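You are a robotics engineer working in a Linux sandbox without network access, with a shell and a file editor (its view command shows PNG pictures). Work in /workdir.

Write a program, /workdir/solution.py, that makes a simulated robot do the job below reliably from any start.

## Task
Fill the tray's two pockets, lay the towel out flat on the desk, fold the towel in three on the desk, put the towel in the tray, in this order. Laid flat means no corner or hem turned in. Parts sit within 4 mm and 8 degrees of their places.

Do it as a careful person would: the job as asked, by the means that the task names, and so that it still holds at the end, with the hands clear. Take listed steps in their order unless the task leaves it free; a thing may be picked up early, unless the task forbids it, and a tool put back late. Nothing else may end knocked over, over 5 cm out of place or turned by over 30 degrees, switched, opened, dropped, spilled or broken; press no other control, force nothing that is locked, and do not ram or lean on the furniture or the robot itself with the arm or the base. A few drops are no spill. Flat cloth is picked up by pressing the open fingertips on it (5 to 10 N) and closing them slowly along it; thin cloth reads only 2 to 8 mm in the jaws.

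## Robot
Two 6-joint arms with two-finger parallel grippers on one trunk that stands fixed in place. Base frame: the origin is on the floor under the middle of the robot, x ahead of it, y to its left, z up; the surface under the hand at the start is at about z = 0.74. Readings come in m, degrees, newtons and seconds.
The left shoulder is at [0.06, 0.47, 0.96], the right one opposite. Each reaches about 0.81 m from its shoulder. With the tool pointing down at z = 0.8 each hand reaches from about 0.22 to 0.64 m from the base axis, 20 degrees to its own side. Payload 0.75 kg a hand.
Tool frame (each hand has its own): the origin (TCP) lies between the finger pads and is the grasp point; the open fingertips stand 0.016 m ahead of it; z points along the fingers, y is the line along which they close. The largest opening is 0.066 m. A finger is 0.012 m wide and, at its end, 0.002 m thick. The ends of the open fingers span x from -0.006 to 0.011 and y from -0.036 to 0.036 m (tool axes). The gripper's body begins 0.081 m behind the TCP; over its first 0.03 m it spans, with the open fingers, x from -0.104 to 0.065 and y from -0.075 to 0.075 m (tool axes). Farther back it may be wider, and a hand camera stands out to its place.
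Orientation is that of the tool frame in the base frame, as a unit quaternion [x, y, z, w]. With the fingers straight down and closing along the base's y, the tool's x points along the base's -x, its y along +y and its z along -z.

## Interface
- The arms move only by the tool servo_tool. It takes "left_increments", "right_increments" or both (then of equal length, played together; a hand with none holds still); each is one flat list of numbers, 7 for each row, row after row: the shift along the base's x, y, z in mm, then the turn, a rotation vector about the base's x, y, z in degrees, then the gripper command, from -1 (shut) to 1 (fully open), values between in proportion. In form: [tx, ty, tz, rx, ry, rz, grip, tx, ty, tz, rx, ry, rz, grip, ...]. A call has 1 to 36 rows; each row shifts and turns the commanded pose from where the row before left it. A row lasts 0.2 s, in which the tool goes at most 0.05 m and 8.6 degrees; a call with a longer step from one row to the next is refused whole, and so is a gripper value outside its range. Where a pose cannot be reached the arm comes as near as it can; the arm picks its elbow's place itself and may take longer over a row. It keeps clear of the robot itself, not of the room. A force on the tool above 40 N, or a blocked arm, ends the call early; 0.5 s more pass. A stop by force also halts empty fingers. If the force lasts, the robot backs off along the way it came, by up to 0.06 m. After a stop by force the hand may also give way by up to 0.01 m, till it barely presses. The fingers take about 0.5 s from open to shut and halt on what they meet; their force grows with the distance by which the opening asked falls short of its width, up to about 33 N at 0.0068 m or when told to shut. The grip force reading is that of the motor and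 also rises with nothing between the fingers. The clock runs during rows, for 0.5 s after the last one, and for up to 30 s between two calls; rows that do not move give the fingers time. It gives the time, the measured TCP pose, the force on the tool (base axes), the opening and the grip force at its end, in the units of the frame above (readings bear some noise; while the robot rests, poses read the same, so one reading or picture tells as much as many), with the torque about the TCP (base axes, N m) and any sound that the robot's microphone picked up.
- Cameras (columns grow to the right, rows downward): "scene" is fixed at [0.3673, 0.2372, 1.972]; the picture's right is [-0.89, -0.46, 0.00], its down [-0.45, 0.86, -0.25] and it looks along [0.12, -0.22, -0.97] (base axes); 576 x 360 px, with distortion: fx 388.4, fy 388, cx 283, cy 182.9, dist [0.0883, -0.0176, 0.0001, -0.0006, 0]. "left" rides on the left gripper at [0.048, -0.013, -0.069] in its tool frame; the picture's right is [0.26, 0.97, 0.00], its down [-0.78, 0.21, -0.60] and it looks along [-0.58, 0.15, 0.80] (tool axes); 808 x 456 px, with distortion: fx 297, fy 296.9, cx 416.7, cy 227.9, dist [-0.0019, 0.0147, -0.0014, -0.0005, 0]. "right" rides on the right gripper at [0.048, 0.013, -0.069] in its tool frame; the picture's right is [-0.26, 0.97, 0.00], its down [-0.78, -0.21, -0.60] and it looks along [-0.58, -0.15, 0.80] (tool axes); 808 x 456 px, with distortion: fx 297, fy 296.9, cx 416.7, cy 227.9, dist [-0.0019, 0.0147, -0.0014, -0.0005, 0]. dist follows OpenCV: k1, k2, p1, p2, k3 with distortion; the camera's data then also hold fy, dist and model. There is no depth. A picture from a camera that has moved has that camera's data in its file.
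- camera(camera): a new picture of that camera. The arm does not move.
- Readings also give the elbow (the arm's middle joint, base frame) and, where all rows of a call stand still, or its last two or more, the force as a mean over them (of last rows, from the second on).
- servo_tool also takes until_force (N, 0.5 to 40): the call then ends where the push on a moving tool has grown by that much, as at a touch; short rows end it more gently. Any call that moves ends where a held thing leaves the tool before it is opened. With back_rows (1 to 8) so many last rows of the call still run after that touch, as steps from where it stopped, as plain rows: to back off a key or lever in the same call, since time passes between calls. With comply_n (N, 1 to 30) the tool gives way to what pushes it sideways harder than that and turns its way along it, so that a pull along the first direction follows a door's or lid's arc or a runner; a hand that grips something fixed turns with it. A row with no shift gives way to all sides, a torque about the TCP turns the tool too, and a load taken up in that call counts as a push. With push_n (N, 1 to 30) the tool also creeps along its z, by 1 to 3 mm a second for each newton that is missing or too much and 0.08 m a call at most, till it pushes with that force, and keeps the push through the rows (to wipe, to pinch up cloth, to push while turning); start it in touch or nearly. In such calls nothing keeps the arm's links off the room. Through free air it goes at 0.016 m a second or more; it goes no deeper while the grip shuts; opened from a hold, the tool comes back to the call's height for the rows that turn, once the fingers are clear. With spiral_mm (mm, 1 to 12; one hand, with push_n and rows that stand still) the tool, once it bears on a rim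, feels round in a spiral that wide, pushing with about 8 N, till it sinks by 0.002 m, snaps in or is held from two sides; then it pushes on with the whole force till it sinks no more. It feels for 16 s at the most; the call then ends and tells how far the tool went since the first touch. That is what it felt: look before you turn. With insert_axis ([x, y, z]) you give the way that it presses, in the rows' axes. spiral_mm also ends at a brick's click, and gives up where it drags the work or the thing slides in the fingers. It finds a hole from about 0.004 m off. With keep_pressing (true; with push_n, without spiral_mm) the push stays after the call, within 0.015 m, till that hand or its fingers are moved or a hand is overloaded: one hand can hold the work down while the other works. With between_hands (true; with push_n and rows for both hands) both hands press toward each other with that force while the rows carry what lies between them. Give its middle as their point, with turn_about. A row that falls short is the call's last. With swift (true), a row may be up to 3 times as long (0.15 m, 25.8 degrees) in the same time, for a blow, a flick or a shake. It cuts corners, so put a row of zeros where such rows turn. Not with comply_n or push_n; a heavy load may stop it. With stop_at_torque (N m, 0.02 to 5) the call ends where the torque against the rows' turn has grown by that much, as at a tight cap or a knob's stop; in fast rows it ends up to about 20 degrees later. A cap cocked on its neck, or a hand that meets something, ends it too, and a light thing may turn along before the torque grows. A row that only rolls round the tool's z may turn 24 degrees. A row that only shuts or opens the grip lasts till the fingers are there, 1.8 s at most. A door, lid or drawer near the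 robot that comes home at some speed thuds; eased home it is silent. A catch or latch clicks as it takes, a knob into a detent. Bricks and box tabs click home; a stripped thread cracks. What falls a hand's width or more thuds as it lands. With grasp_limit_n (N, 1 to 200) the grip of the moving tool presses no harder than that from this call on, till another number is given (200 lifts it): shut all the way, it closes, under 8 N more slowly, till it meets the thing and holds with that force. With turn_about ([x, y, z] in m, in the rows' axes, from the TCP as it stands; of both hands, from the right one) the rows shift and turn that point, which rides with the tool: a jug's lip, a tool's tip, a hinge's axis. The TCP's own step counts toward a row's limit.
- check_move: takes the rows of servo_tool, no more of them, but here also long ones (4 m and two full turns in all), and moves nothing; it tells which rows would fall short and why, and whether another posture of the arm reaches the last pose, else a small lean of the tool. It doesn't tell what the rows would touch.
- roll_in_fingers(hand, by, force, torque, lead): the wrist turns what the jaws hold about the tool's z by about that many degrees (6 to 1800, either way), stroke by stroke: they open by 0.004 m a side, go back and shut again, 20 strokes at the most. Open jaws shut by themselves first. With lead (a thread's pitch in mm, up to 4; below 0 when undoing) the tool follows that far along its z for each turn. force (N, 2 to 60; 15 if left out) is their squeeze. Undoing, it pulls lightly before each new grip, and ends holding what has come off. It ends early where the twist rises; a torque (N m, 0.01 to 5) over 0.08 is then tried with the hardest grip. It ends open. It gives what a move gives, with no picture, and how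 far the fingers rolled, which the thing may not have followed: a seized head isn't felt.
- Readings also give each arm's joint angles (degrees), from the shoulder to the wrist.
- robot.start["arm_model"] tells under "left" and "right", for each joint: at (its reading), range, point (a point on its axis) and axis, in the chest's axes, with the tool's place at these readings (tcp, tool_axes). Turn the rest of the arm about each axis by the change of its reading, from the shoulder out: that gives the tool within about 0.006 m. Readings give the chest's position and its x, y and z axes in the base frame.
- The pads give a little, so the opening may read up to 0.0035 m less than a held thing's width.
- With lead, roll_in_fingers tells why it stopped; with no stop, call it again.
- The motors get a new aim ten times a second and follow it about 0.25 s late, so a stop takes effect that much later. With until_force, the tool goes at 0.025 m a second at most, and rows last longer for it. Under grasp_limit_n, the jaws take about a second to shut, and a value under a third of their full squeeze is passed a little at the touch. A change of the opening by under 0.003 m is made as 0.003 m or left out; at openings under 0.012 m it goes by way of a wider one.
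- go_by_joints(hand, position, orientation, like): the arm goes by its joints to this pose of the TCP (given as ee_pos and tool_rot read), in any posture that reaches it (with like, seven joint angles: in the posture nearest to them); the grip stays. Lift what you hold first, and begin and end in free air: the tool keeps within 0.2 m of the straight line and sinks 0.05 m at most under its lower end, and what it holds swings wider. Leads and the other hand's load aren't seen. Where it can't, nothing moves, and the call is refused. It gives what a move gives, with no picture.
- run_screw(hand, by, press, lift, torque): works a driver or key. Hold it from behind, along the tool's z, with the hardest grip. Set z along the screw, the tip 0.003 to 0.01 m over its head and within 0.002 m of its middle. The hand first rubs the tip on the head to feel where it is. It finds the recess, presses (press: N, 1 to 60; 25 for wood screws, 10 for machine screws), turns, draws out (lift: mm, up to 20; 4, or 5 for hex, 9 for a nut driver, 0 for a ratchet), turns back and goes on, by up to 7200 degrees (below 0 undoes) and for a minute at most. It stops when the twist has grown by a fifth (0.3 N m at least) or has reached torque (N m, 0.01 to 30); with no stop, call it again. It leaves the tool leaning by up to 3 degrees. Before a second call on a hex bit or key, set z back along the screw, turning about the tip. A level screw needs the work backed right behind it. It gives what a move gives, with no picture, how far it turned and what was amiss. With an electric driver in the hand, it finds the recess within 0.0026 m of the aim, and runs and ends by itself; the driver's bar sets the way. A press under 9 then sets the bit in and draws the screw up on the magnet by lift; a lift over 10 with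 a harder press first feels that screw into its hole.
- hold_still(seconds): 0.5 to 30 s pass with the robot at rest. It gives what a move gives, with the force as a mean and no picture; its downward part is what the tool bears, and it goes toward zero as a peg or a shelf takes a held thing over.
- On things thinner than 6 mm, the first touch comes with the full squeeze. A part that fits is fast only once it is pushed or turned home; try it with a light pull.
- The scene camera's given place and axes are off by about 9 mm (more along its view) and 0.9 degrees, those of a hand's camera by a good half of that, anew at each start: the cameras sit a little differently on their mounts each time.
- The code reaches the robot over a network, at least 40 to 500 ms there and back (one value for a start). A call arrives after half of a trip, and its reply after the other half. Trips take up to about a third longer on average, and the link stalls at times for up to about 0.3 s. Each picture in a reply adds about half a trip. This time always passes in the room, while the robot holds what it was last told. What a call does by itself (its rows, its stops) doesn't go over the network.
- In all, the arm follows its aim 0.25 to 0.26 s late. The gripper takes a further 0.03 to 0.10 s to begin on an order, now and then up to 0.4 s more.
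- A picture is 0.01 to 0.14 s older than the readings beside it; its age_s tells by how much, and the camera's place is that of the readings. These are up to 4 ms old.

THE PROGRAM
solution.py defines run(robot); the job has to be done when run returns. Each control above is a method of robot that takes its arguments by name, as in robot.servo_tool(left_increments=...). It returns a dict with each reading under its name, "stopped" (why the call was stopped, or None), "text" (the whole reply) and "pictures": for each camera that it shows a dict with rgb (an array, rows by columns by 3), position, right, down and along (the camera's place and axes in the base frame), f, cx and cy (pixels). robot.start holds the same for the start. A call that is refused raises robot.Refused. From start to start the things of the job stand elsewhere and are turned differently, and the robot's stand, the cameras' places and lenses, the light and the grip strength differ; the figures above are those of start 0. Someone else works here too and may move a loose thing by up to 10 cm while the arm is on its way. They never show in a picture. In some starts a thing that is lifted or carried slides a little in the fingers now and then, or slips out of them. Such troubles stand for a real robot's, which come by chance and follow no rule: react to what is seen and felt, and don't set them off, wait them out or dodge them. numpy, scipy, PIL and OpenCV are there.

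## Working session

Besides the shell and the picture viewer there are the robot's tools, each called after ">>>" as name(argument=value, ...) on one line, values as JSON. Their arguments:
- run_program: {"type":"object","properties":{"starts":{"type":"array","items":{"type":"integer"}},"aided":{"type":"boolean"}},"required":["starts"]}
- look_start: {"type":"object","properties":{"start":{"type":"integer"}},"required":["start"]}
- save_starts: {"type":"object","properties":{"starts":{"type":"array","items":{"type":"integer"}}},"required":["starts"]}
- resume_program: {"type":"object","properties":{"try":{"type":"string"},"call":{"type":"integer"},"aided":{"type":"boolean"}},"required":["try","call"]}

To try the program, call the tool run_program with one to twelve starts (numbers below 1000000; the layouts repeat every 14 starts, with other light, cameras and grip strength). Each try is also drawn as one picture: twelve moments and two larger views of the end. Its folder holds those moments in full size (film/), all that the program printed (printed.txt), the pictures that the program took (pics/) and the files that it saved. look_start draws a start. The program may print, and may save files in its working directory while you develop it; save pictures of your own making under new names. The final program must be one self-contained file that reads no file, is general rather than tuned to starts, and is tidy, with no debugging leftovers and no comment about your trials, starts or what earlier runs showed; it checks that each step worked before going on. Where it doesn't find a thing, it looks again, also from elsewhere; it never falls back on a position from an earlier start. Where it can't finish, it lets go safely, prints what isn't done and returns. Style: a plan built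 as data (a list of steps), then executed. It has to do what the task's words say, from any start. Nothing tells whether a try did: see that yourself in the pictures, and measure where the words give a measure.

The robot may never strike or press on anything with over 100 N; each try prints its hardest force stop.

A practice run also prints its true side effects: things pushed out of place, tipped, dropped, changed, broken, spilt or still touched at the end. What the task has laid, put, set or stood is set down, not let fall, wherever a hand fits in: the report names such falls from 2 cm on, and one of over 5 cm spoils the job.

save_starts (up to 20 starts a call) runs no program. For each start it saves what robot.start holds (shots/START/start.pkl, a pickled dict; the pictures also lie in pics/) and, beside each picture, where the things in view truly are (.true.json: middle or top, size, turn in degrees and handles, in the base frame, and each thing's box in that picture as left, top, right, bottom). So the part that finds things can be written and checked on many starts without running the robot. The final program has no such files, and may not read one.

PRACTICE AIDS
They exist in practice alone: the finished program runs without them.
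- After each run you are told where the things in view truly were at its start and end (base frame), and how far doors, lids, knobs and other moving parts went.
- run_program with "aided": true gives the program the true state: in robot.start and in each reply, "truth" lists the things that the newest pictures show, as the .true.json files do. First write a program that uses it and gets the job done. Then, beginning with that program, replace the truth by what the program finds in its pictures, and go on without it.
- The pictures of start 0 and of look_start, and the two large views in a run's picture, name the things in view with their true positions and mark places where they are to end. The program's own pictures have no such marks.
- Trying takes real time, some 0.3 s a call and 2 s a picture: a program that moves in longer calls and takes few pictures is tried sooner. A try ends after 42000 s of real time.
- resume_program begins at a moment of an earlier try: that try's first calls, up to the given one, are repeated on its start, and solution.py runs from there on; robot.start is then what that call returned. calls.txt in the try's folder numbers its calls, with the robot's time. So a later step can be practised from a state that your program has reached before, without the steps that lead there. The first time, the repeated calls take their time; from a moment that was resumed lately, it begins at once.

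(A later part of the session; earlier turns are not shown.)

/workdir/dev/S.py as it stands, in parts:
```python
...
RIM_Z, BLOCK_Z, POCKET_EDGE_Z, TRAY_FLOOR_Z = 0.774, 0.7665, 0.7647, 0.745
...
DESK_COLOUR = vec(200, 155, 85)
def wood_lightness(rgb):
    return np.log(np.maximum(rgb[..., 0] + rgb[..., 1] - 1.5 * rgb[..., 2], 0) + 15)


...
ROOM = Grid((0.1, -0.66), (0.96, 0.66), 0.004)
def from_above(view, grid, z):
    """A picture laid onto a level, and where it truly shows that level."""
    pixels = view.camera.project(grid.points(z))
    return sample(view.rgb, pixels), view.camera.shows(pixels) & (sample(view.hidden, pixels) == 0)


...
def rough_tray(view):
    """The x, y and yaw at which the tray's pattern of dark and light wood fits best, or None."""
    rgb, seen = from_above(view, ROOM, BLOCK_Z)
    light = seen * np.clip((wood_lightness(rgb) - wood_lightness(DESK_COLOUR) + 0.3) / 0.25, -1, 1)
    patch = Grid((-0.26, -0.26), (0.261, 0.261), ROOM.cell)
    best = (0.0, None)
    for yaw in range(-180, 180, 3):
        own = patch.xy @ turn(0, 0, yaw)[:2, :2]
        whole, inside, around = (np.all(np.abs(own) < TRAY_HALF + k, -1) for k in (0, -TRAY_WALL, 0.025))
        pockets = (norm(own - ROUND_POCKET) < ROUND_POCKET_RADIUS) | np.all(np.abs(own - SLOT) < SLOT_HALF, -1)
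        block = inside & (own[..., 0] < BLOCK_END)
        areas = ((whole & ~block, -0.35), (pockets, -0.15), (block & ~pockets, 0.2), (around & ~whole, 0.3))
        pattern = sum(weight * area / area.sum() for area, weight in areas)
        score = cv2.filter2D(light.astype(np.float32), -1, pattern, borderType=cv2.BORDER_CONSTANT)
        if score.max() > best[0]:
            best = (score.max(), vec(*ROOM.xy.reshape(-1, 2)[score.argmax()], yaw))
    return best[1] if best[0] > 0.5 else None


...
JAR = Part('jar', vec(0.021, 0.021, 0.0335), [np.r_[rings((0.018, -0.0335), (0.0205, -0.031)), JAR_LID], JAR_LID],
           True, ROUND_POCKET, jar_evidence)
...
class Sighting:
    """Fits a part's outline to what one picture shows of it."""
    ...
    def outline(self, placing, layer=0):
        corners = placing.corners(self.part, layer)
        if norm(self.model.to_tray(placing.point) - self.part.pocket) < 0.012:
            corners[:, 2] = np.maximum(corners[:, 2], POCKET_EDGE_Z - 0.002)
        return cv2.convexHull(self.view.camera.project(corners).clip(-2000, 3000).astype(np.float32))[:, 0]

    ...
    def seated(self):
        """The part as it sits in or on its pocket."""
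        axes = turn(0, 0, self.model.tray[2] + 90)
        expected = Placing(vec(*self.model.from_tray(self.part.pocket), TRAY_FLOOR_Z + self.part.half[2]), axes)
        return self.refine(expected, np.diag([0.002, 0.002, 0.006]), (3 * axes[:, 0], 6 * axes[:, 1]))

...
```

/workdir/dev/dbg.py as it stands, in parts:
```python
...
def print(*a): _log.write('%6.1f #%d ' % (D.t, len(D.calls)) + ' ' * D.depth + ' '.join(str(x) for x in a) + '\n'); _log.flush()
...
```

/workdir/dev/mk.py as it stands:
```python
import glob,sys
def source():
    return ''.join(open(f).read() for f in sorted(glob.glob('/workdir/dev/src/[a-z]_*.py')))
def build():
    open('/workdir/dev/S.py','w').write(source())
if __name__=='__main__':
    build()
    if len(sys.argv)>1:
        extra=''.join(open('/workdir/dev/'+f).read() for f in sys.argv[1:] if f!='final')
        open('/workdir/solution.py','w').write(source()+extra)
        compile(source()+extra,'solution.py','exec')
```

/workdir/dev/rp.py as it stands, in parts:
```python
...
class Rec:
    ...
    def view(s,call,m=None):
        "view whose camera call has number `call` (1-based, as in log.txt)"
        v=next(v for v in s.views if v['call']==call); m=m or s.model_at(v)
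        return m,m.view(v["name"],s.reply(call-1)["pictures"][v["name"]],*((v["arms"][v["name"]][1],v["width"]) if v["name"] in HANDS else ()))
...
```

>>> run_program(starts=[45,46,47,48,49,50,51,52,53,54,55,56], aided=true)

```text
start 45: the program ran to its end; ended at 521 s after 266 calls; force stops 0; side effects: none; picture: runs/015_start45/film.png
truly, at the start (base frame, m): bath salts jar middle [0.403, 0.402, 0.773], turned -59.0 degrees; wrapped soap middle [0.3, 0.389, 0.765], turned -1.0 degrees; towel middle [0.549, 0.274, 0.759], its own corners [[0.556, 0.348, 0.743], [0.448, 0.266, 0.743], [0.645, 0.129, 0.743], [0.597, 0.386, 0.757]], 33% lying open; desk top [0.499, 0.01, 0.74], turned -90.0 degrees; tray top [0.478, -0.335, 0.745], turned -90.0 degrees; gift tray middle [0.445, -0.335, 0.757], turned -90.0 degrees
truly, at the end (base frame, m): bath salts jar middle [0.285, -0.286, 0.778], turned -120.0 degrees; wrapped soap middle [0.284, -0.372, 0.77], turned -90.0 degrees; towel middle [0.456, 0.227, 0.752], its own corners [[0.373, 0.075, 0.743], [0.467, 0.12, 0.743], [0.614, 0.415, 0.76], [0.528, 0.281, 0.743]], 49% lying open; desk top [0.499, 0.01, 0.74], turned -90.0 degrees; tray top [0.478, -0.335, 0.745], turned -90.0 degrees; gift tray middle [0.445, -0.335, 0.757], turned -90.0 degrees

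start 46: the program ran to its end; ended at 520 s after 266 calls; force stops 0; side effects: none; picture: runs/015_start46/film.png
truly, at the start (base frame, m): bath salts jar middle [0.334, 0.278, 0.773], turned 91.0 degrees; wrapped soap middle [0.284, 0.439, 0.765], turned 98.0 degrees; towel middle [0.552, 0.306, 0.76], its own corners [[0.52, 0.36, 0.743], [0.475, 0.242, 0.743], [0.687, 0.297, 0.743], [0.484, 0.371, 0.745]], 27% lying open; desk top [0.499, 0.01, 0.74], turned -90.0 degrees; tray top [0.478, -0.335, 0.745], turned -90.0 degrees; gift tray middle [0.445, -0.335, 0.757], turned -90.0 degrees
truly, at the end (base frame, m): bath salts jar middle [0.285, -0.287, 0.778], turned 54.0 degrees; wrapped soap middle [0.284, -0.374, 0.77], turned 90.0 degrees; towel middle [0.59, 0.021, 0.751], its own corners [[0.515, 0.2, 0.746], [0.366, -0.008, 0.744], [0.692, -0.107, 0.76], [0.679, 0.148, 0.747]], 63% lying open; desk top [0.499, 0.01, 0.74], turned -90.0 degrees; tray top [0.478, -0.335, 0.745], turned -90.0 degrees; gift tray middle [0.445, -0.335, 0.757], turned -90.0 degrees

start 47: the program ran to its end; ended at 467 s after 279 calls; force stops 1, the hardest at 58 N; side effects: none; picture: runs/015_start47/film.png
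truly, at the start (base frame, m): bath salts jar middle [0.365, 0.287, 0.773], turned -162.0 degrees; wrapped soap middle [0.285, 0.41, 0.765], turned 167.0 degrees; towel middle [0.555, 0.273, 0.758], its own corners [[0.51, 0.347, 0.743], [0.471, 0.211, 0.743], [0.709, 0.23, 0.743], [0.507, 0.385, 0.756]], 32% lying open; desk top [0.499, 0.01, 0.74], turned -90.0 degrees; tray top [0.478, -0.335, 0.745], turned -90.0 degrees; gift tray middle [0.445, -0.335, 0.757], turned -90.0 degrees
truly, at the end (base frame, m): bath salts jar middle [0.284, -0.286, 0.778], turned 157.0 degrees; wrapped soap middle [0.283, -0.374, 0.77], turned 90.0 degrees; towel middle [0.46, -0.325, 0.759], its own corners [[0.582, -0.288, 0.759], [0.343, -0.27, 0.757], [0.318, -0.408, 0.775], [0.554, -0.396, 0.748]], 33% lying open; desk top [0.499, 0.01, 0.74], turned -90.0 degrees; tray top [0.478, -0.335, 0.745], turned -90.0 degrees; gift tray middle [0.445, -0.335, 0.757], turned -90.0 degrees

start 48: the program ran to its end; ended at 495 s after 276 calls; force stops 0; side effects: none; picture: runs/015_start48/film.png
truly, at the start (base frame, m): bath salts jar middle [0.374, 0.338, 0.773], turned -149.0 degrees; wrapped soap middle [0.351, 0.402, 0.765], turned 5.0 degrees; towel middle [0.549, 0.338, 0.759], its own corners [[0.559, 0.406, 0.743], [0.448, 0.333, 0.743], [0.635, 0.191, 0.743], [0.592, 0.44, 0.753]], 32% lying open; desk top [0.499, 0.01, 0.74], turned -90.0 degrees; tray top [0.478, -0.335, 0.745], turned -90.0 degrees; gift tray middle [0.445, -0.335, 0.757], turned -90.0 degrees
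truly, at the end (base frame, m): bath salts jar middle [0.285, -0.288, 0.778], turned 158.0 degrees; wrapped soap middle [0.284, -0.374, 0.77], turned -90.0 degrees; towel middle [0.453, -0.322, 0.756], its own corners [[0.323, -0.388, 0.755], [0.594, -0.351, 0.759], [0.579, -0.236, 0.783], [0.311, -0.273, 0.781]], 35% lying open; desk top [0.499, 0.01, 0.74], turned -90.0 degrees; tray top [0.478, -0.335, 0.745], turned -90.0 degrees; gift tray middle [0.445, -0.335, 0.757], turned -90.0 degrees

start 49: the program ran to its end; ended at 411 s after 133 calls; force stops 0; side effects: none; picture: runs/015_start49/film.png
truly, at the start (base frame, m): bath salts jar middle [0.226, 0.287, 0.773], turned -133.0 degrees; wrapped soap middle [0.308, 0.324, 0.765], turned -34.0 degrees; towel middle [0.487, 0.305, 0.76], its own corners [[0.51, 0.372, 0.743], [0.387, 0.316, 0.743], [0.574, 0.177, 0.743], [0.484, 0.396, 0.76]], 29% lying open; desk top [0.449, 0.01, 0.74], turned -90.0 degrees; tray top [0.428, -0.335, 0.745], turned -90.0 degrees; gift tray middle [0.395, -0.335, 0.757], turned -90.0 degrees
truly, at the end (base frame, m): bath salts jar middle [0.233, -0.289, 0.779], turned 169.0 degrees; wrapped soap middle [0.308, 0.324, 0.765], turned -34.0 degrees; towel middle [0.487, 0.305, 0.76], its own corners [[0.51, 0.372, 0.743], [0.387, 0.316, 0.743], [0.574, 0.177, 0.743], [0.484, 0.396, 0.76]], 29% lying open; desk top [0.449, 0.01, 0.74], turned -90.0 degrees; tray top [0.427, -0.335, 0.745], turned -90.0 degrees; gift tray middle [0.394, -0.335, 0.757], turned -90.0 degrees

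start 50: the program ran to its end; ended at 26 s after 18 calls; force stops 0; side effects: none; picture: runs/015_start50/film.png
truly, at the start (base frame, m): bath salts jar middle [0.268, 0.32, 0.773], turned 138.0 degrees; wrapped soap middle [0.344, 0.433, 0.765], turned 58.0 degrees; towel middle [0.458, 0.356, 0.758], its own corners [[0.379, 0.374, 0.743], [0.361, 0.32, 0.744], [0.596, 0.259, 0.743], [0.465, 0.484, 0.743]], 33% lying open; desk top [0.449, 0.01, 0.74], turned -90.0 degrees; tray top [0.428, -0.335, 0.745], turned -90.0 degrees; gift tray middle [0.395, -0.335, 0.757], turned -90.0 degrees
truly, at the end (base frame, m): bath salts jar middle [0.268, 0.32, 0.773], turned 138.0 degrees; wrapped soap middle [0.344, 0.433, 0.765], turned 58.0 degrees; towel middle [0.458, 0.356, 0.758], its own corners [[0.379, 0.374, 0.743], [0.361, 0.32, 0.744], [0.596, 0.259, 0.743], [0.465, 0.484, 0.743]], 33% lying open; desk top [0.449, 0.01, 0.74], turned -90.0 degrees; tray top [0.428, -0.335, 0.745], turned -90.0 degrees; gift tray middle [0.395, -0.335, 0.757], turned -90.0 degrees

start 51: the program ran to its end; ended at 525 s after 236 calls; force stops 0; side effects: none; picture: runs/015_start51/film.png
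truly, at the start (base frame, m): bath salts jar middle [0.301, 0.316, 0.773], turned -104.0 degrees; wrapped soap middle [0.394, 0.422, 0.765], turned 32.0 degrees; towel middle [0.533, 0.283, 0.76], its own corners [[0.529, 0.35, 0.743], [0.438, 0.253, 0.743], [0.641, 0.15, 0.743], [0.583, 0.395, 0.754]], 30% lying open; desk top [0.499, 0.01, 0.74], turned -90.0 degrees; tray top [0.478, -0.335, 0.745], turned -90.0 degrees; gift tray middle [0.445, -0.335, 0.757], turned -90.0 degrees
truly, at the end (base frame, m): bath salts jar middle [0.284, -0.286, 0.778], turned -130.0 degrees; wrapped soap middle [0.284, -0.374, 0.77], turned -90.0 degrees; towel middle [0.555, 0.255, 0.751], its own corners [[0.617, 0.47, 0.751], [0.492, 0.241, 0.753], [0.467, 0.054, 0.748], [0.505, 0.224, 0.743]], 43% lying open; desk top [0.499, 0.01, 0.74], turned -90.0 degrees; tray top [0.478, -0.335, 0.745], turned -90.0 degrees; gift tray middle [0.445, -0.335, 0.757], turned -90.0 degrees

start 52: the program ran to its end; ended at 522 s after 197 calls; force stops 0; side effects: none; picture: runs/015_start52/film.png
truly, at the start (base frame, m): bath salts jar middle [0.319, 0.304, 0.773], turned -172.0 degrees; wrapped soap middle [0.308, 0.41, 0.765], turned 52.0 degrees; towel middle [0.553, 0.315, 0.76], its own corners [[0.515, 0.391, 0.743], [0.467, 0.261, 0.743], [0.699, 0.277, 0.744], [0.489, 0.382, 0.757]], 29% lying open; desk top [0.499, 0.01, 0.74], turned -90.0 degrees; tray top [0.478, -0.335, 0.745], turned -90.0 degrees; gift tray middle [0.445, -0.335, 0.757], turned -90.0 degrees
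truly, at the end (base frame, m): bath salts jar middle [0.283, -0.286, 0.779], turned 151.0 degrees; wrapped soap middle [0.308, 0.41, 0.765], turned 52.0 degrees; towel middle [0.553, 0.315, 0.76], its own corners [[0.515, 0.391, 0.743], [0.467, 0.261, 0.743], [0.699, 0.277, 0.744], [0.489, 0.382, 0.757]], 29% lying open; desk top [0.499, 0.01, 0.74], turned -90.0 degrees; tray top [0.478, -0.335, 0.745], turned -90.0 degrees; gift tray middle [0.445, -0.335, 0.757], turned -90.0 degrees

start 53: the program ran to its end; ended at 525 s after 257 calls; force stops 0; side effects: gt towel is still touched; picture: runs/015_start53/film.png
truly, at the start (base frame, m): bath salts jar middle [0.365, 0.293, 0.773], turned -128.0 degrees; wrapped soap middle [0.313, 0.433, 0.765], turned -126.0 degrees; towel middle [0.551, 0.338, 0.759], its own corners [[0.571, 0.421, 0.743], [0.452, 0.333, 0.743], [0.64, 0.188, 0.743], [0.602, 0.444, 0.758]], 34% lying open; desk top [0.499, 0.01, 0.74], turned -90.0 degrees; tray top [0.478, -0.335, 0.745], turned -90.0 degrees; gift tray middle [0.445, -0.335, 0.757], turned -90.0 degrees
truly, at the end (base frame, m): bath salts jar middle [0.283, -0.285, 0.778], turned -169.0 degrees; wrapped soap middle [0.283, -0.371, 0.77], turned 90.0 degrees; towel middle [0.312, -0.146, 1.143], its own corners [[0.34, -0.204, 0.985], [0.343, -0.121, 0.904], [0.26, -0.147, 1.198], [0.299, -0.115, 1.295]], 12% lying open; desk top [0.499, 0.01, 0.74], turned -90.0 degrees; tray top [0.478, -0.335, 0.745], turned -90.0 degrees; gift tray middle [0.445, -0.335, 0.757], turned -90.0 degrees

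start 54: the program ran to its end; ended at 520 s after 284 calls; force stops 0; side effects: gt towel is still touched; picture: runs/015_start54/film.png
truly, at the start (base frame, m): bath salts jar middle [0.39, 0.45, 0.773], turned 153.0 degrees; wrapped soap middle [0.309, 0.41, 0.765], turned 48.0 degrees; towel middle [0.478, 0.272, 0.758], its own corners [[0.472, 0.342, 0.743], [0.384, 0.241, 0.743], [0.595, 0.148, 0.743], [0.504, 0.384, 0.76]], 32% lying open; desk top [0.499, 0.01, 0.74], turned -90.0 degrees; tray top [0.478, -0.335, 0.745], turned -90.0 degrees; gift tray middle [0.445, -0.335, 0.757], turned -90.0 degrees
truly, at the end (base frame, m): bath salts jar middle [0.284, -0.286, 0.778], turned 88.0 degrees; wrapped soap middle [0.284, -0.373, 0.77], turned -90.0 degrees; towel middle [0.508, -0.032, 0.754], its own corners [[0.552, -0.035, 0.767], [0.567, 0.169, 0.816], [0.447, -0.172, 0.752], [0.525, -0.249, 0.782]], 40% lying open; desk top [0.499, 0.01, 0.74], turned -90.0 degrees; tray top [0.478, -0.335, 0.745], turned -90.0 degrees; gift tray middle [0.445, -0.335, 0.757], turned -90.0 degrees

start 55: the program ran to its end; ended at 521 s after 271 calls; force stops 0; side effects: gt towel is still touched; picture: runs/015_start55/film.png
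truly, at the start (base frame, m): bath salts jar middle [0.398, 0.288, 0.773], turned 5.0 degrees; wrapped soap middle [0.344, 0.398, 0.765], turned 31.0 degrees; towel middle [0.648, 0.272, 0.759], its own corners [[0.644, 0.341, 0.743], [0.547, 0.254, 0.743], [0.753, 0.139, 0.743], [0.678, 0.385, 0.743]], 33% lying open; desk top [0.549, -0.04, 0.74], turned -90.0 degrees; tray top [0.528, -0.385, 0.745], turned -90.0 degrees; gift tray middle [0.495, -0.385, 0.757], turned -90.0 degrees
truly, at the end (base frame, m): bath salts jar middle [0.335, -0.337, 0.778], turned -31.0 degrees; wrapped soap middle [0.333, -0.424, 0.77], turned -90.0 degrees; towel middle [0.551, -0.008, 0.762], its own corners [[0.601, 0.162, 0.815], [0.577, -0.001, 0.759], [0.549, -0.202, 0.82], [0.533, -0.168, 0.761]], 37% lying open; desk top [0.549, -0.04, 0.74], turned -90.0 degrees; tray top [0.528, -0.385, 0.745], turned -90.0 degrees; gift tray middle [0.495, -0.385, 0.757], turned -90.0 degrees

start 56: the program ran to its end; ended at 523 s after 263 calls; force stops 0; side effects: gt towel is still touched; picture: runs/015_start56/film.png
truly, at the start (base frame, m): bath salts jar middle [0.303, 0.163, 0.773], turned 178.0 degrees; wrapped soap middle [0.385, 0.344, 0.765], turned -104.0 degrees; towel middle [0.63, 0.278, 0.761], its own corners [[0.619, 0.344, 0.743], [0.543, 0.234, 0.743], [0.751, 0.171, 0.743], [0.646, 0.396, 0.76]], 29% lying open; desk top [0.549, -0.04, 0.74], turned -90.0 degrees; tray top [0.528, -0.385, 0.745], turned -90.0 degrees; gift tray middle [0.495, -0.385, 0.757], turned -90.0 degrees
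truly, at the end (base frame, m): bath salts jar middle [0.335, -0.337, 0.778], turned 158.0 degrees; wrapped soap middle [0.333, -0.424, 0.77], turned -90.0 degrees; towel middle [0.458, -0.003, 0.748], its own corners [[0.255, 0.123, 0.803], [0.253, -0.119, 0.743], [0.669, -0.138, 0.747], [0.65, 0.14, 0.743]], 93% lying open; desk top [0.549, -0.04, 0.74], turned -90.0 degrees; tray top [0.528, -0.385, 0.745], turned -90.0 degrees; gift tray middle [0.495, -0.385, 0.757], turned -90.0 degrees
```

```bash
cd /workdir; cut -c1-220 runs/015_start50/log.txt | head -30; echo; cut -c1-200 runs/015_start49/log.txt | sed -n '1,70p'
```

```text
   0.0 #0 STOW {'roll': 3, 'depth': 0.04, 'turn': -90, 'far': 0.18, 'near': -0.07}
   0.0 #0 > survey 
   6.4 #4 Could not find desk and tray: the tray is not to be seen.
   6.4 #4 > free_hands 
   9.7 #6 > survey 
  14.9 #10 Could not find desk and tray: the tray is not to be seen.
  14.9 #10 > free_hands 
  18.1 #12 > survey 
  23.1 #16 Could not find desk and tray: the tray is not to be seen.
  23.1 #16 > free_hands 
  26.4 #18 Not done: find desk and tray; bring the jar to the right hand; set the jar into its pocket; bring the soap to the right hand; set the soap into its pocket; take a corner of the towel; take the opposite corner;

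   0.0 #0 STOW {'roll': 12, 'depth': 0.04, 'turn': -90, 'far': 0.18, 'near': -0.07}
   0.0 #0 > survey 
  25.7 #17 < survey = None tray [ 0.401 -0.331  0.04 ] desk [[ 0.156 -0.481]
 [ 0.751  0.509]] TRUE ([0.395, -0.335, 0.757], -90.0) 
  25.7 #17 > bring  jar
  25.7 #17  > find  jar
  29.3 #21   < sight  jar left = P([231.1 292.7 773.5] tilt 0.0 yaw 0.0 sup 0.98) TRUE [226. 287. 773.] tilt 0 yaw -133.0 [0.7s]
  34.4 #22  > pick  left jar
  36.5 #24   < sight  jar left = P([230.7 291.5 773.5] tilt 0.0 yaw 0.0 sup 0.90) TRUE [226. 287. 773.] tilt 0 yaw -133.0 [0.7s]
  39.5 #25   settle 0 [ 0.2 -0.4  0.5] [ 0.3  0.3 -0.2]
  42.6 #27  < pick = P([ 3.9  0.  18. ] tilt 0.4 yaw 164.0 sup 0.00)  
  42.6 #27  > set_down  left jar P([ 3.9  0.  18. ] tilt 0.4 yaw 164.0 sup 0.00) [0.3 0. ] -62.949 0.000
  50.5 #31 > insert  jar
  54.0 #32  > pick  right jar
  57.6 #34   < sight  jar right = P([304.1   4.  773.5] tilt 0.0 yaw 0.0 sup 0.98) TRUE [297.   1. 774.] tilt 0 yaw 170.0 [0.6s]
  60.4 #36   < sight  jar right = P([304.5   4.1 773.5] tilt 0.0 yaw 0.0 sup 0.99) TRUE [297.   1. 774.] tilt 0 yaw 170.0 [0.6s]
  67.8 #41   settle 4 [-0.1 -0.7 -2.4] [ 0.2 -0.  -0.2]
  70.7 #43  < pick = P([ 2.8  0.  15.1] tilt 0.2 yaw -117.1 sup 0.00)  
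  73.4 #45  < regard_grip  jar P([ 2.8  0.  15.1] tilt 0.2 yaw -117.1 sup 0.00) = (P([-2.4  0.3 34. ] tilt 2.8 yaw -117.1 sup 0.00), right) room P([ 290.3 -169.   777.9] tilt 3.4 yaw -7.8 sup 0.00) es
  77.9 #48  < regard_grip  jar P([-2.4  0.3 34. ] tilt 2.8 yaw -117.1 sup 0.00) = (P([-2.3  0.5 34. ] tilt 1.9 yaw -117.1 sup 0.00), right) room P([ 286.8 -311.8  829.7] tilt 4.0 yaw -8.1 sup 0.00) es
  77.9 #48  < refit_tray  right (jar, P([ 286.8 -311.8  829.7] tilt 4.0 yaw -8.1 sup 0.00)) = True tray [ 0.401 -0.331  0.06 ] desk [[ 0.156 -0.481]
 [ 0.751  0.51 ]] TRUE ([0.395, -0.335, 0.757], -90.0) [0.1s]
  81.5 #51  < regard_grip  jar P([-2.3  0.5 34. ] tilt 1.9 yaw -117.1 sup 0.00) = (P([-3.7 -0.2 35.8] tilt 0.9 yaw -117.1 sup 0.00), right) room P([ 240.7 -282.   803.7] tilt 2.2 yaw -8.0 sup 0.00) es
  84.2 #53  settle 2 [0.4 0.2 0.1] [0.1 0.1 0.1]
  91.8 #58  < sight  jar right = P([ 244.1 -279.   782.4] tilt 13.1 yaw 90.2 sup 0.55) TRUE [ 233. -289.  779.] tilt 0 yaw 169.0 pocket off [ 0. -2.] [2.1s]
  91.8 #58 Could not set the jar into its pocket: the jar does not sit in its pocket.
  91.8 #58 > free_hands 
  96.3 #60 > bring  jar
  96.3 #60 > insert  jar
  96.3 #60  > pick  right jar
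  99.0 #62   < sight  jar right = P([ 173.8 -395.7  767.1] tilt 89.9 yaw 173.1 sup 0.75) TRUE [ 233. -289.  779.] tilt 0 yaw 169.0 pocket off [ 0. -2.] [5.7s]
  99.0 #62 Could not set the jar into its pocket: the jar is out of the right hand's reach.
  99.0 #62 > free_hands 
 109.0 #64 > bring  jar
 109.0 #64  > find  jar
 112.9 #68   < sight  jar left = None TRUE [ 233. -289.  779.] tilt 0 yaw 169.0 pocket off [ 0. -2.] [1.2s]
 112.9 #68   < sight  jar right = P([ 239.1 -285.8  779.1] tilt 1.7 yaw 90.0 sup 0.34) TRUE [ 233. -289.  779.] tilt 0 yaw 169.0 pocket off [ 0. -2.] [3.7s]
 112.9 #68 > insert  jar
 123.2 #69  > pick  right jar
 126.1 #71   < sight  jar right = None TRUE [ 233. -289.  779.] tilt 0 yaw 169.0 pocket off [ 0. -2.] [7.9s]
 135.5 #73   < sight  jar right = None TRUE [ 233. -289.  779.] tilt 0 yaw 169.0 pocket off [ 0. -2.] [4.9s]
 141.9 #75   < sight  jar right = P([ 240.8 -283.5  773.5] tilt 2.8 yaw 90.1 sup 0.89) TRUE [ 233. -289.  779.] tilt 0 yaw 169.0 pocket off [ 0. -2.] [1.7s]
 157.3 #77   < sight  jar right = None TRUE [ 233. -289.  779.] tilt 0 yaw 169.0 pocket off [ 0. -2.] [18.3s]
 177.1 #79   < sight  jar right = None TRUE [ 233. -289.  779.] tilt 0 yaw 169.0 pocket off [ 0. -2.] [5.3s]
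 183.9 #81   < sight  jar right = P([ 242.4 -283.8  774.6] tilt 5.1 yaw 90.1 sup 0.89) TRUE [ 233. -289.  779.] tilt 0 yaw 169.0 pocket off [ 0. -2.] [0.8s]
 190.2 #83   < sight  jar right = None TRUE [ 233. -289.  779.] tilt 0 yaw 169.0 pocket off [ 0. -2.] [24.7s]
 216.4 #85   < sight  jar right = None TRUE [ 233. -289.  779.] tilt 0 yaw 169.0 pocket off [ 0. -2.] [4.8s]
 222.7 #87   < sight  jar right = P([ 242.1 -283.7  774.3] tilt 5.0 yaw 90.1 sup 0.89) TRUE [ 233. -289.  779.] tilt 0 yaw 169.0 pocket off [ 0. -2.] [0.8s]
 228.1 #89   < sight  jar right = None TRUE [ 233. -289.  779.] tilt 0 yaw 169.0 pocket off [ 0. -2.] [15.6s]
 245.2 #91   < sight  jar right = None TRUE [ 233. -289.  779.] tilt 0 yaw 169.0 pocket off [ 0. -2.] [4.7s]
 251.4 #93   < sight  jar right = P([ 242.7 -284.   774.6] tilt 5.6 yaw 90.1 sup 0.88) TRUE [ 233. -289.  779.] tilt 0 yaw 169.0 pocket off [ 0. -2.] [0.8s]
 257.2 #95   < sight  jar right = None TRUE [ 233. -289.  779.] tilt 0 yaw 169.0 pocket off [ 0. -2.] [17.6s]
 276.3 #97   < sight  jar right = None TRUE [ 233. -289.  779.] tilt 0 yaw 169.0 pocket off [ 0. -2.] [3.4s]
 281.1 #99   < sight  jar right = P([ 242.1 -284.   774.6] tilt 5.3 yaw 90.2 sup 0.88) TRUE [ 233. -289.  779.] tilt 0 yaw 169.0 pocket off [ 0. -2.] [0.7s]
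 281.1 #99 Could not set the jar into its pocket: the jar does not stay in one place.
 281.1 #99 > free_hands 
 287.2 #101 > bring  jar
 287.2 #101 > insert  jar
 287.2 #101  > pick  right jar
 289.1 #103   < sight  jar right = None TRUE [ 233. -289.  779.] tilt 0 yaw 169.0 pocket off [ 0. -2.] [7.4s]
 298.0 #105   < sight  jar right = P([ 177.4 -403.2  769.4] tilt 79.9 yaw -84.1 sup 0.50) TRUE [ 233. -289.  779.] tilt 0 yaw 169.0 pocket off [ 0. -2.] [5.3s]
 298.0 #105 Could not set the jar into its pocket: the jar is out of the right hand's reach.
 298.0 #105 > free_hands 
 308.5 #107 > bring  jar
 308.5 #107  > find  jar
 312.5 #111   < sight  jar left = None TRUE [ 233. -289.  779.] tilt 0 yaw 169.0 pocket off [ 0. -2.] [1.4s]
 312.5 #111   < sight  jar right = P([ 238.3 -284.9  781.5] tilt 4.6 yaw 90.1 sup 0.40) TRUE [ 233. -289.  779.] tilt 0 yaw 169.0 pocket off [ 0. -2.] [3.5s]
 312.5 #111 > insert  jar
 323.1 #112  > pick  right jar
 327.6 #114   < sight  jar right = None TRUE [ 233. -289.  779.] tilt 0 yaw 169.0 pocket off [ 0. -2.] [7.9s]
```

```bash
cd /workdir; cut -c1-200 runs/015_start52/log.txt | sed -n '1,75p'; for s in 45 46 47 48 51 53 54 55 56; do grep -m1 "> take_corner" runs/015_start$s/log.txt; done
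```

```text
   0.0 #0 STOW {'roll': 12, 'depth': 0.04, 'turn': -90, 'far': 0.18, 'near': -0.07}
   0.0 #0 > survey 
  25.0 #17 < survey = None tray [ 0.444 -0.338  0.036] desk [[ 0.2   -0.487]
 [ 0.795  0.503]] TRUE ([0.445, -0.335, 0.757], -90.0) 
  25.0 #17 > bring  jar
  25.0 #17  > find  jar
  28.4 #21   < sight  jar left = P([318.  303.4 773.5] tilt 0.0 yaw 0.0 sup 0.91) TRUE [319. 304. 773.] tilt 0 yaw -172.0 [0.6s]
  33.2 #22  > pick  left jar
  35.3 #24   < sight  jar left = P([316.8 303.7 773.5] tilt 0.0 yaw 0.0 sup 0.96) TRUE [319. 304. 773.] tilt 0 yaw -172.0 [0.7s]
  41.5 #26   settle 1 [-0.7  0.1 -0.8] [0.3 0.  0.2]
  44.6 #28  < pick = P([ 2.8  0.  16.7] tilt 0.2 yaw 147.3 sup 0.00)  
  44.6 #28  > set_down  left jar P([ 2.8  0.  16.7] tilt 0.2 yaw 147.3 sup 0.00) [0.3 0. ] -62.949 0.000
  52.4 #32 > insert  jar
  55.8 #33  > pick  right jar
  59.4 #35   < sight  jar right = P([302.8  -1.7 773.5] tilt 0.0 yaw 0.0 sup 0.97) TRUE [302.   2. 774.] tilt 0 yaw 158.0 [0.7s]
  64.6 #38   settle 2 [ 1.2 -0.4  0.3] [-0.2  0.1 -0.1]
  67.4 #40  < pick = P([ 3.7  0.  17.8] tilt 0.2 yaw -117.6 sup 0.00)  
  70.0 #42  < regard_grip  jar P([ 3.7  0.  17.8] tilt 0.2 yaw -117.6 sup 0.00) = (P([ 3.9 -0.  17.9] tilt 0.7 yaw -117.6 sup 0.00), right) room P([ 329.  -177.8  796.5] tilt 0.4 yaw -7.3 sup 0.00) es
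  73.8 #45  < regard_grip  jar P([ 3.9 -0.  17.9] tilt 0.7 yaw -117.6 sup 0.00) = (P([ 4.   0.  18.2] tilt 1.6 yaw -117.6 sup 0.00), right) room P([ 332.  -320.9  831.7] tilt 0.2 yaw -7.6 sup 0.00) es
  73.8 #45  < refit_tray  right (jar, P([ 332.  -320.9  831.7] tilt 0.2 yaw -7.6 sup 0.00)) = True tray [ 0.444 -0.338  0.009] desk [[ 0.2   -0.487]
 [ 0.795  0.503]] TRUE ([0.445, -0.335, 0.757], -90.0) [0.2s]
  77.0 #48  < regard_grip  jar P([ 4.   0.  18.2] tilt 1.6 yaw -117.6 sup 0.00) = (P([ 3.9 -0.1 18.1] tilt 1.4 yaw -117.6 sup 0.00), right) room P([ 283.2 -290.2  805.7] tilt 0.7 yaw -7.5 sup 0.00) es
  81.5 #52  settle 4 [ 0.8 -0.5  0.6] [ 0.   0.2 -0. ]
  87.2 #57  < sight  jar right = None TRUE [ 283. -286.  779.] tilt 0 yaw 151.0 pocket off [-1.  1.] [3.5s]
  87.2 #57 Could not set the jar into its pocket: the jar does not sit in its pocket.
  87.2 #57 > free_hands 
  93.1 #59 > bring  jar
  93.1 #59  > find  jar
  97.0 #63   < sight  jar left = None TRUE [ 283. -286.  779.] tilt 0 yaw 151.0 pocket off [-1.  1.] [1.4s]
  97.0 #63   < sight  jar right = P([ 281.3 -290.   780.9] tilt 1.2 yaw 90.0 sup 0.34) TRUE [ 283. -286.  779.] tilt 0 yaw 151.0 pocket off [-1.  1.] [3.8s]
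  97.0 #63 > insert  jar
 107.6 #64  > pick  right jar
 109.4 #66   < sight  jar right = None TRUE [ 283. -286.  779.] tilt 0 yaw 151.0 pocket off [-1.  1.] [3.8s]
 114.7 #68   < sight  jar right = P([ 298.2 -274.7  767. ] tilt 79.5 yaw 65.4 sup 0.74) TRUE [ 283. -286.  779.] tilt 0 yaw 151.0 pocket off [-1.  1.] [4.5s]
 122.2 #70   < sight  jar right = None TRUE [ 283. -286.  779.] tilt 0 yaw 151.0 pocket off [-1.  1.] [7.9s]
 131.5 #72   < sight  jar right = None TRUE [ 283. -286.  779.] tilt 0 yaw 151.0 pocket off [-1.  1.] [4.1s]
 136.9 #74   < sight  jar right = P([ 287.7 -289.7  768.7] tilt 88.5 yaw 156.9 sup 0.77) TRUE [ 283. -286.  779.] tilt 0 yaw 151.0 pocket off [-1.  1.] [4.4s]
 146.0 #76   < sight  jar right = None TRUE [ 283. -286.  779.] tilt 0 yaw 151.0 pocket off [-1.  1.] [4.6s]
 152.0 #78   < sight  jar right = P([ 283.1 -289.5  779.7] tilt 0.4 yaw 90.0 sup 0.40) TRUE [ 283. -286.  779.] tilt 0 yaw 151.0 pocket off [-1.  1.] [3.9s]
 159.5 #80   < sight  jar right = None TRUE [ 283. -286.  779.] tilt 0 yaw 151.0 pocket off [-1.  1.] [4.1s]
 164.9 #82   < sight  jar right = None TRUE [ 283. -286.  779.] tilt 0 yaw 151.0 pocket off [-1.  1.] [3.8s]
 170.1 #84   < sight  jar right = None TRUE [ 283. -286.  779.] tilt 0 yaw 151.0 pocket off [-1.  1.] [3.7s]
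 170.1 #84 Could not set the jar into its pocket: the jar is no longer where it was.
 170.1 #84 > free_hands 
 175.9 #86 > bring  jar
 175.9 #86  > find  jar
 180.6 #90   < sight  jar left = None TRUE [ 283. -286.  779.] tilt 0 yaw 151.0 pocket off [-1.  1.] [1.2s]
 180.6 #90   < sight  jar right = P([ 279.5 -290.5  774.2] tilt 3.1 yaw 90.0 sup 0.32) TRUE [ 283. -286.  779.] tilt 0 yaw 151.0 pocket off [-1.  1.] [4.0s]
 180.6 #90 > insert  jar
 191.3 #91  > pick  right jar
 196.9 #93   < sight  jar right = None TRUE [ 283. -286.  779.] tilt 0 yaw 151.0 pocket off [-1.  1.] [4.0s]
 202.3 #95   < sight  jar right = P([ 297.7 -274.2  766.5] tilt 80.6 yaw 69.9 sup 0.67) TRUE [ 283. -286.  779.] tilt 0 yaw 151.0 pocket off [-1.  1.] [2.8s]
 208.0 #97   < sight  jar right = None TRUE [ 283. -286.  779.] tilt 0 yaw 151.0 pocket off [-1.  1.] [6.3s]
 215.6 #99   < sight  jar right = None TRUE [ 283. -286.  779.] tilt 0 yaw 151.0 pocket off [-1.  1.] [4.9s]
 221.9 #101   < sight  jar right = P([ 286.3 -297.6  786. ] tilt 82.5 yaw -63.8 sup 0.68) TRUE [ 283. -286.  779.] tilt 0 yaw 151.0 pocket off [-1.  1.] [4.0s]
 229.8 #103   < sight  jar right = P([ 282.8 -289.7  780. ] tilt 0.7 yaw 90.0 sup 0.32) TRUE [ 283. -286.  779.] tilt 0 yaw 151.0 pocket off [-1.  1.] [3.3s]
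 236.6 #105   < sight  jar right = None TRUE [ 283. -286.  779.] tilt 0 yaw 151.0 pocket off [-1.  1.] [3.9s]
 241.8 #107   < sight  jar right = None TRUE [ 283. -286.  779.] tilt 0 yaw 151.0 pocket off [-1.  1.] [5.3s]
 248.5 #109   < sight  jar right = P([ 286.7 -271.6  766.5] tilt 61.1 yaw 77.2 sup 0.78) TRUE [ 283. -286.  779.] tilt 0 yaw 151.0 pocket off [-1.  1.] [4.6s]
 261.2 #111   < sight  jar right = None TRUE [ 283. -286.  779.] tilt 0 yaw 151.0 pocket off [-1.  1.] [3.6s]
 266.2 #113   < sight  jar right = P([ 294.  -273.   759.4] tilt 66.2 yaw 81.3 sup 0.65) TRUE [ 283. -286.  779.] tilt 0 yaw 151.0 pocket off [-1.  1.] [4.1s]
 266.2 #113 Could not set the jar into its pocket: the jar does not stay in one place.
 266.2 #113 > free_hands 
 273.1 #115 > bring  jar
 273.1 #115  > stand_up  jar
 273.1 #115   > pick  right jar
 274.8 #117    < sight  jar right = None TRUE [ 283. -286.  779.] tilt 0 yaw 151.0 pocket off [-1.  1.] [3.2s]
 279.4 #119    < sight  jar right = P([ 281.9 -288.1  763.3] tilt 85.1 yaw 59.6 sup 0.63) TRUE [ 283. -286.  779.] tilt 0 yaw 151.0 pocket off [-1.  1.] [4.6s]
 287.0 #121    < sight  jar right = None TRUE [ 283. -286.  779.] tilt 0 yaw 151.0 pocket off [-1.  1.] [2.2s]
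 290.6 #123    < sight  jar right = None TRUE [ 283. -286.  779.] tilt 0 yaw 151.0 pocket off [-1.  1.] [9.3s]
 301.4 #125    < sight  jar right = P([ 282.6 -288.6  773.4] tilt 2.2 yaw 90.0 sup 0.30) TRUE [ 283. -286.  779.] tilt 0 yaw 151.0 pocket off [-1.  1.] [4.9s]
 316.6 #127    < sight  jar right = None TRUE [ 283. -286.  779.] tilt 0 yaw 151.0 pocket off [-1.  1.] [4.2s]
 322.1 #129    < sight  jar right = P([ 284.  -289.4  777.3] tilt 2.0 yaw 90.0 sup 0.32) TRUE [ 283. -286.  779.] tilt 0 yaw 151.0 pocket off [-1.  1.] [4.7s]
 329.1 #131    < sight  jar right = None TRUE [ 283. -286.  779.] tilt 0 yaw 151.0 pocket off [-1.  1.] [5.0s]
 335.5 #133    < sight  jar right = None TRUE [ 283. -286.  779.] tilt 0 yaw 151.0 pocket off [-1.  1.] [4.1s]
 156.1 #97 > take_corner 
 147.3 #92 > take_corner 
 139.3 #93 > take_corner 
 146.9 #94 > take_corner 
 177.9 #94 > take_corner 
 165.7 #102 > take_corner 
 173.8 #110 > take_corner 
 148.6 #93 > take_corner 
 156.9 #94 > take_corner 
```

```bash
cd /workdir; cat > dev/t24.py <<'EOF'
from rp import *
ims=[]
for run,call in (('015_start49',58),('015_start52',57),('015_start45',None),('015_start47',None)):
    R=Rec(run)
    if call is None:
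        call=[v['call'] for v in R.views if v['stack']==['insert','sight'] or v['stack']==['insert']][0]
        L=[l for l in open(R.dir+'/log.txt') if '< sight  jar right' in l and 'pocket' in l]; call=int(L[0].split()[1][1:])
    m,v=R.view(call); s=Sighting(JAR,v,m); p=s.seated(); print(run,call,p.point,p.tilt,p.support,m.gain['right'])
    im=np.clip(v.rgb,0,255).astype(np.uint8)[...,::-1].copy()
    ev=np.dstack([(s.layers[0]+1)*127,(s.layers[1]+1)*127,(s.layers[1]+1)*127]).astype(np.uint8)
    for k in (0,1): cv2.polylines(ev,[np.round(s.outline(p,k)).astype(np.int32)],True,(0,0,255),1)
    ims.append(np.hstack([im,ev]))
cv2.imwrite('/workdir/dev/v.png',np.vstack(ims))
EOF
cd dev; python3 t24.py; ls ../runs/015_start50/pics | head
```

```text
015_start49 58 [ 0.244 -0.279  0.782] 13.064361047257583 0.5541049552790762 [0.992 1.008 0.873]
015_start52 57 [ 0.285 -0.289  0.769] 2.207483710744073 0.1970307159334566 [0.853 0.919 0.845]
015_start45 59 [ 0.289 -0.277  0.778] 1.460723742574602 0.6892820552829497 [0.988 1.037 0.98 ]
015_start47 60 [ 0.272 -0.272  0.777] 1.0034483030792132 0.9235901851054671 [0.98  0.932 0.776]
000_left.json
000_left.png
000_right.json
000_right.png
000_scene.json
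000_scene.png
002_scene.json
002_scene.png
004_scene.json
004_scene.png
```

View /workdir/dev/v.png

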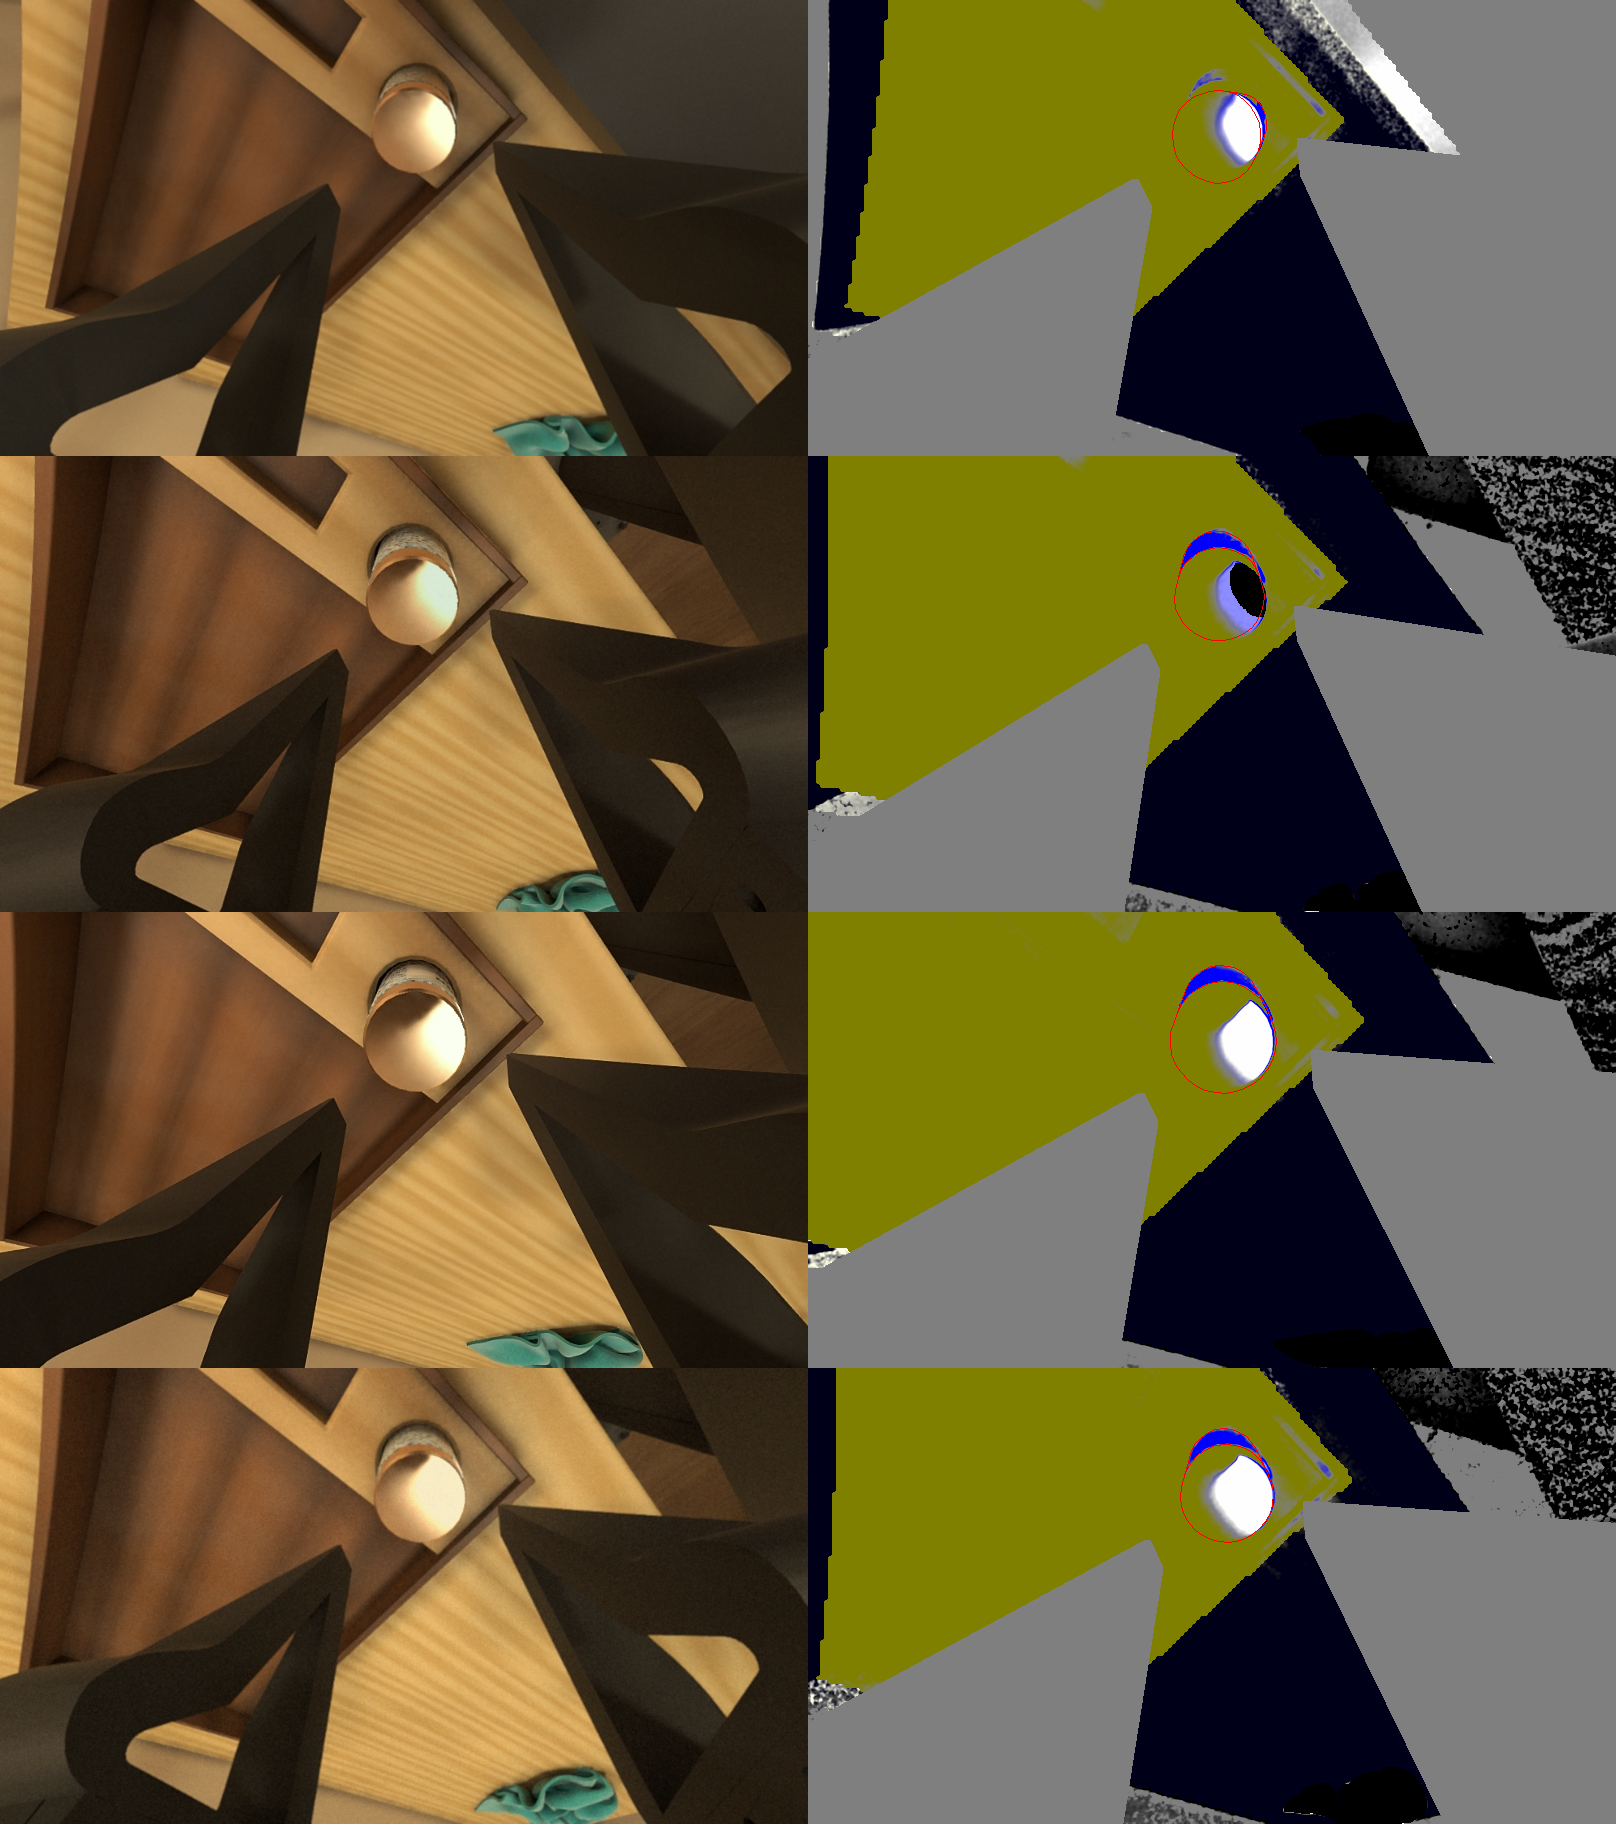

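```bash
cd /workdir; cat > dev/t25.py <<'EOF'
from rp import *
import S,inspect
src=inspect.getsource(S.rough_tray).replace("return best[1] if best[0] > 0.5 else None","return best")
exec(src,S.__dict__)
ims=[]
for n in list(range(45,57)):
    R=Rec('015_start%d'%n); c=R.views[0]['call']; m,v=R.view(c); print(n,S.rough_tray(v),m.gain['scene'])
    if n in(50,45):
        rgb,seen=from_above(v,ROOM,BLOCK_Z); l=wood_lightness(rgb)-wood_lightness(DESK_COLOUR)
        ims.append(np.hstack([np.clip(v.rgb,0,255).astype(np.uint8)[...,::-1],cv2.resize(np.dstack([np.clip(200+l*150,0,255)]*3).astype(np.uint8),(552,360))]))
cv2.imwrite('/workdir/dev/v.png',np.vstack(ims))
EOF
cd dev; python3 t25.py
```

```text
45 (np.float32(0.7031462), array([ 0.46 , -0.304,  0.   ])) [1.098 1.107 0.981]
46 (np.float32(0.6996399), array([ 0.436, -0.324,  0.   ])) [1.215 1.255 1.104]
47 (np.float32(0.7620755), array([ 0.408, -0.292,  0.   ])) [0.995 0.918 0.729]
48 (np.float32(0.6935661), array([ 0.476, -0.336,  0.   ])) [1.279 1.285 1.11 ]
49 (np.float32(0.5286628), array([ 0.416, -0.32 ,  3.   ])) [1.099 1.109 0.934]
50 (np.float32(0.4995117), array([ 0.4  , -0.328,  0.   ])) [1.142 1.165 1.019]
51 (np.float32(0.6345042), array([ 0.456, -0.344,  0.   ])) [1.168 1.166 1.047]
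52 (np.float32(0.7127894), array([ 0.444, -0.336,  0.   ])) [1.027 1.076 0.927]
53 (np.float32(0.6595208), array([ 0.452, -0.352,  0.   ])) [0.964 1.025 0.923]
54 (np.float32(0.6206573), array([ 0.456, -0.332,  0.   ])) [1.088 1.104 0.977]
55 (np.float32(0.6647364), array([ 0.5  , -0.396,  0.   ])) [1.096 1.119 0.911]
56 (np.float32(0.6484597), array([ 0.508, -0.38 ,  0.   ])) [0.956 0.973 0.838]
```

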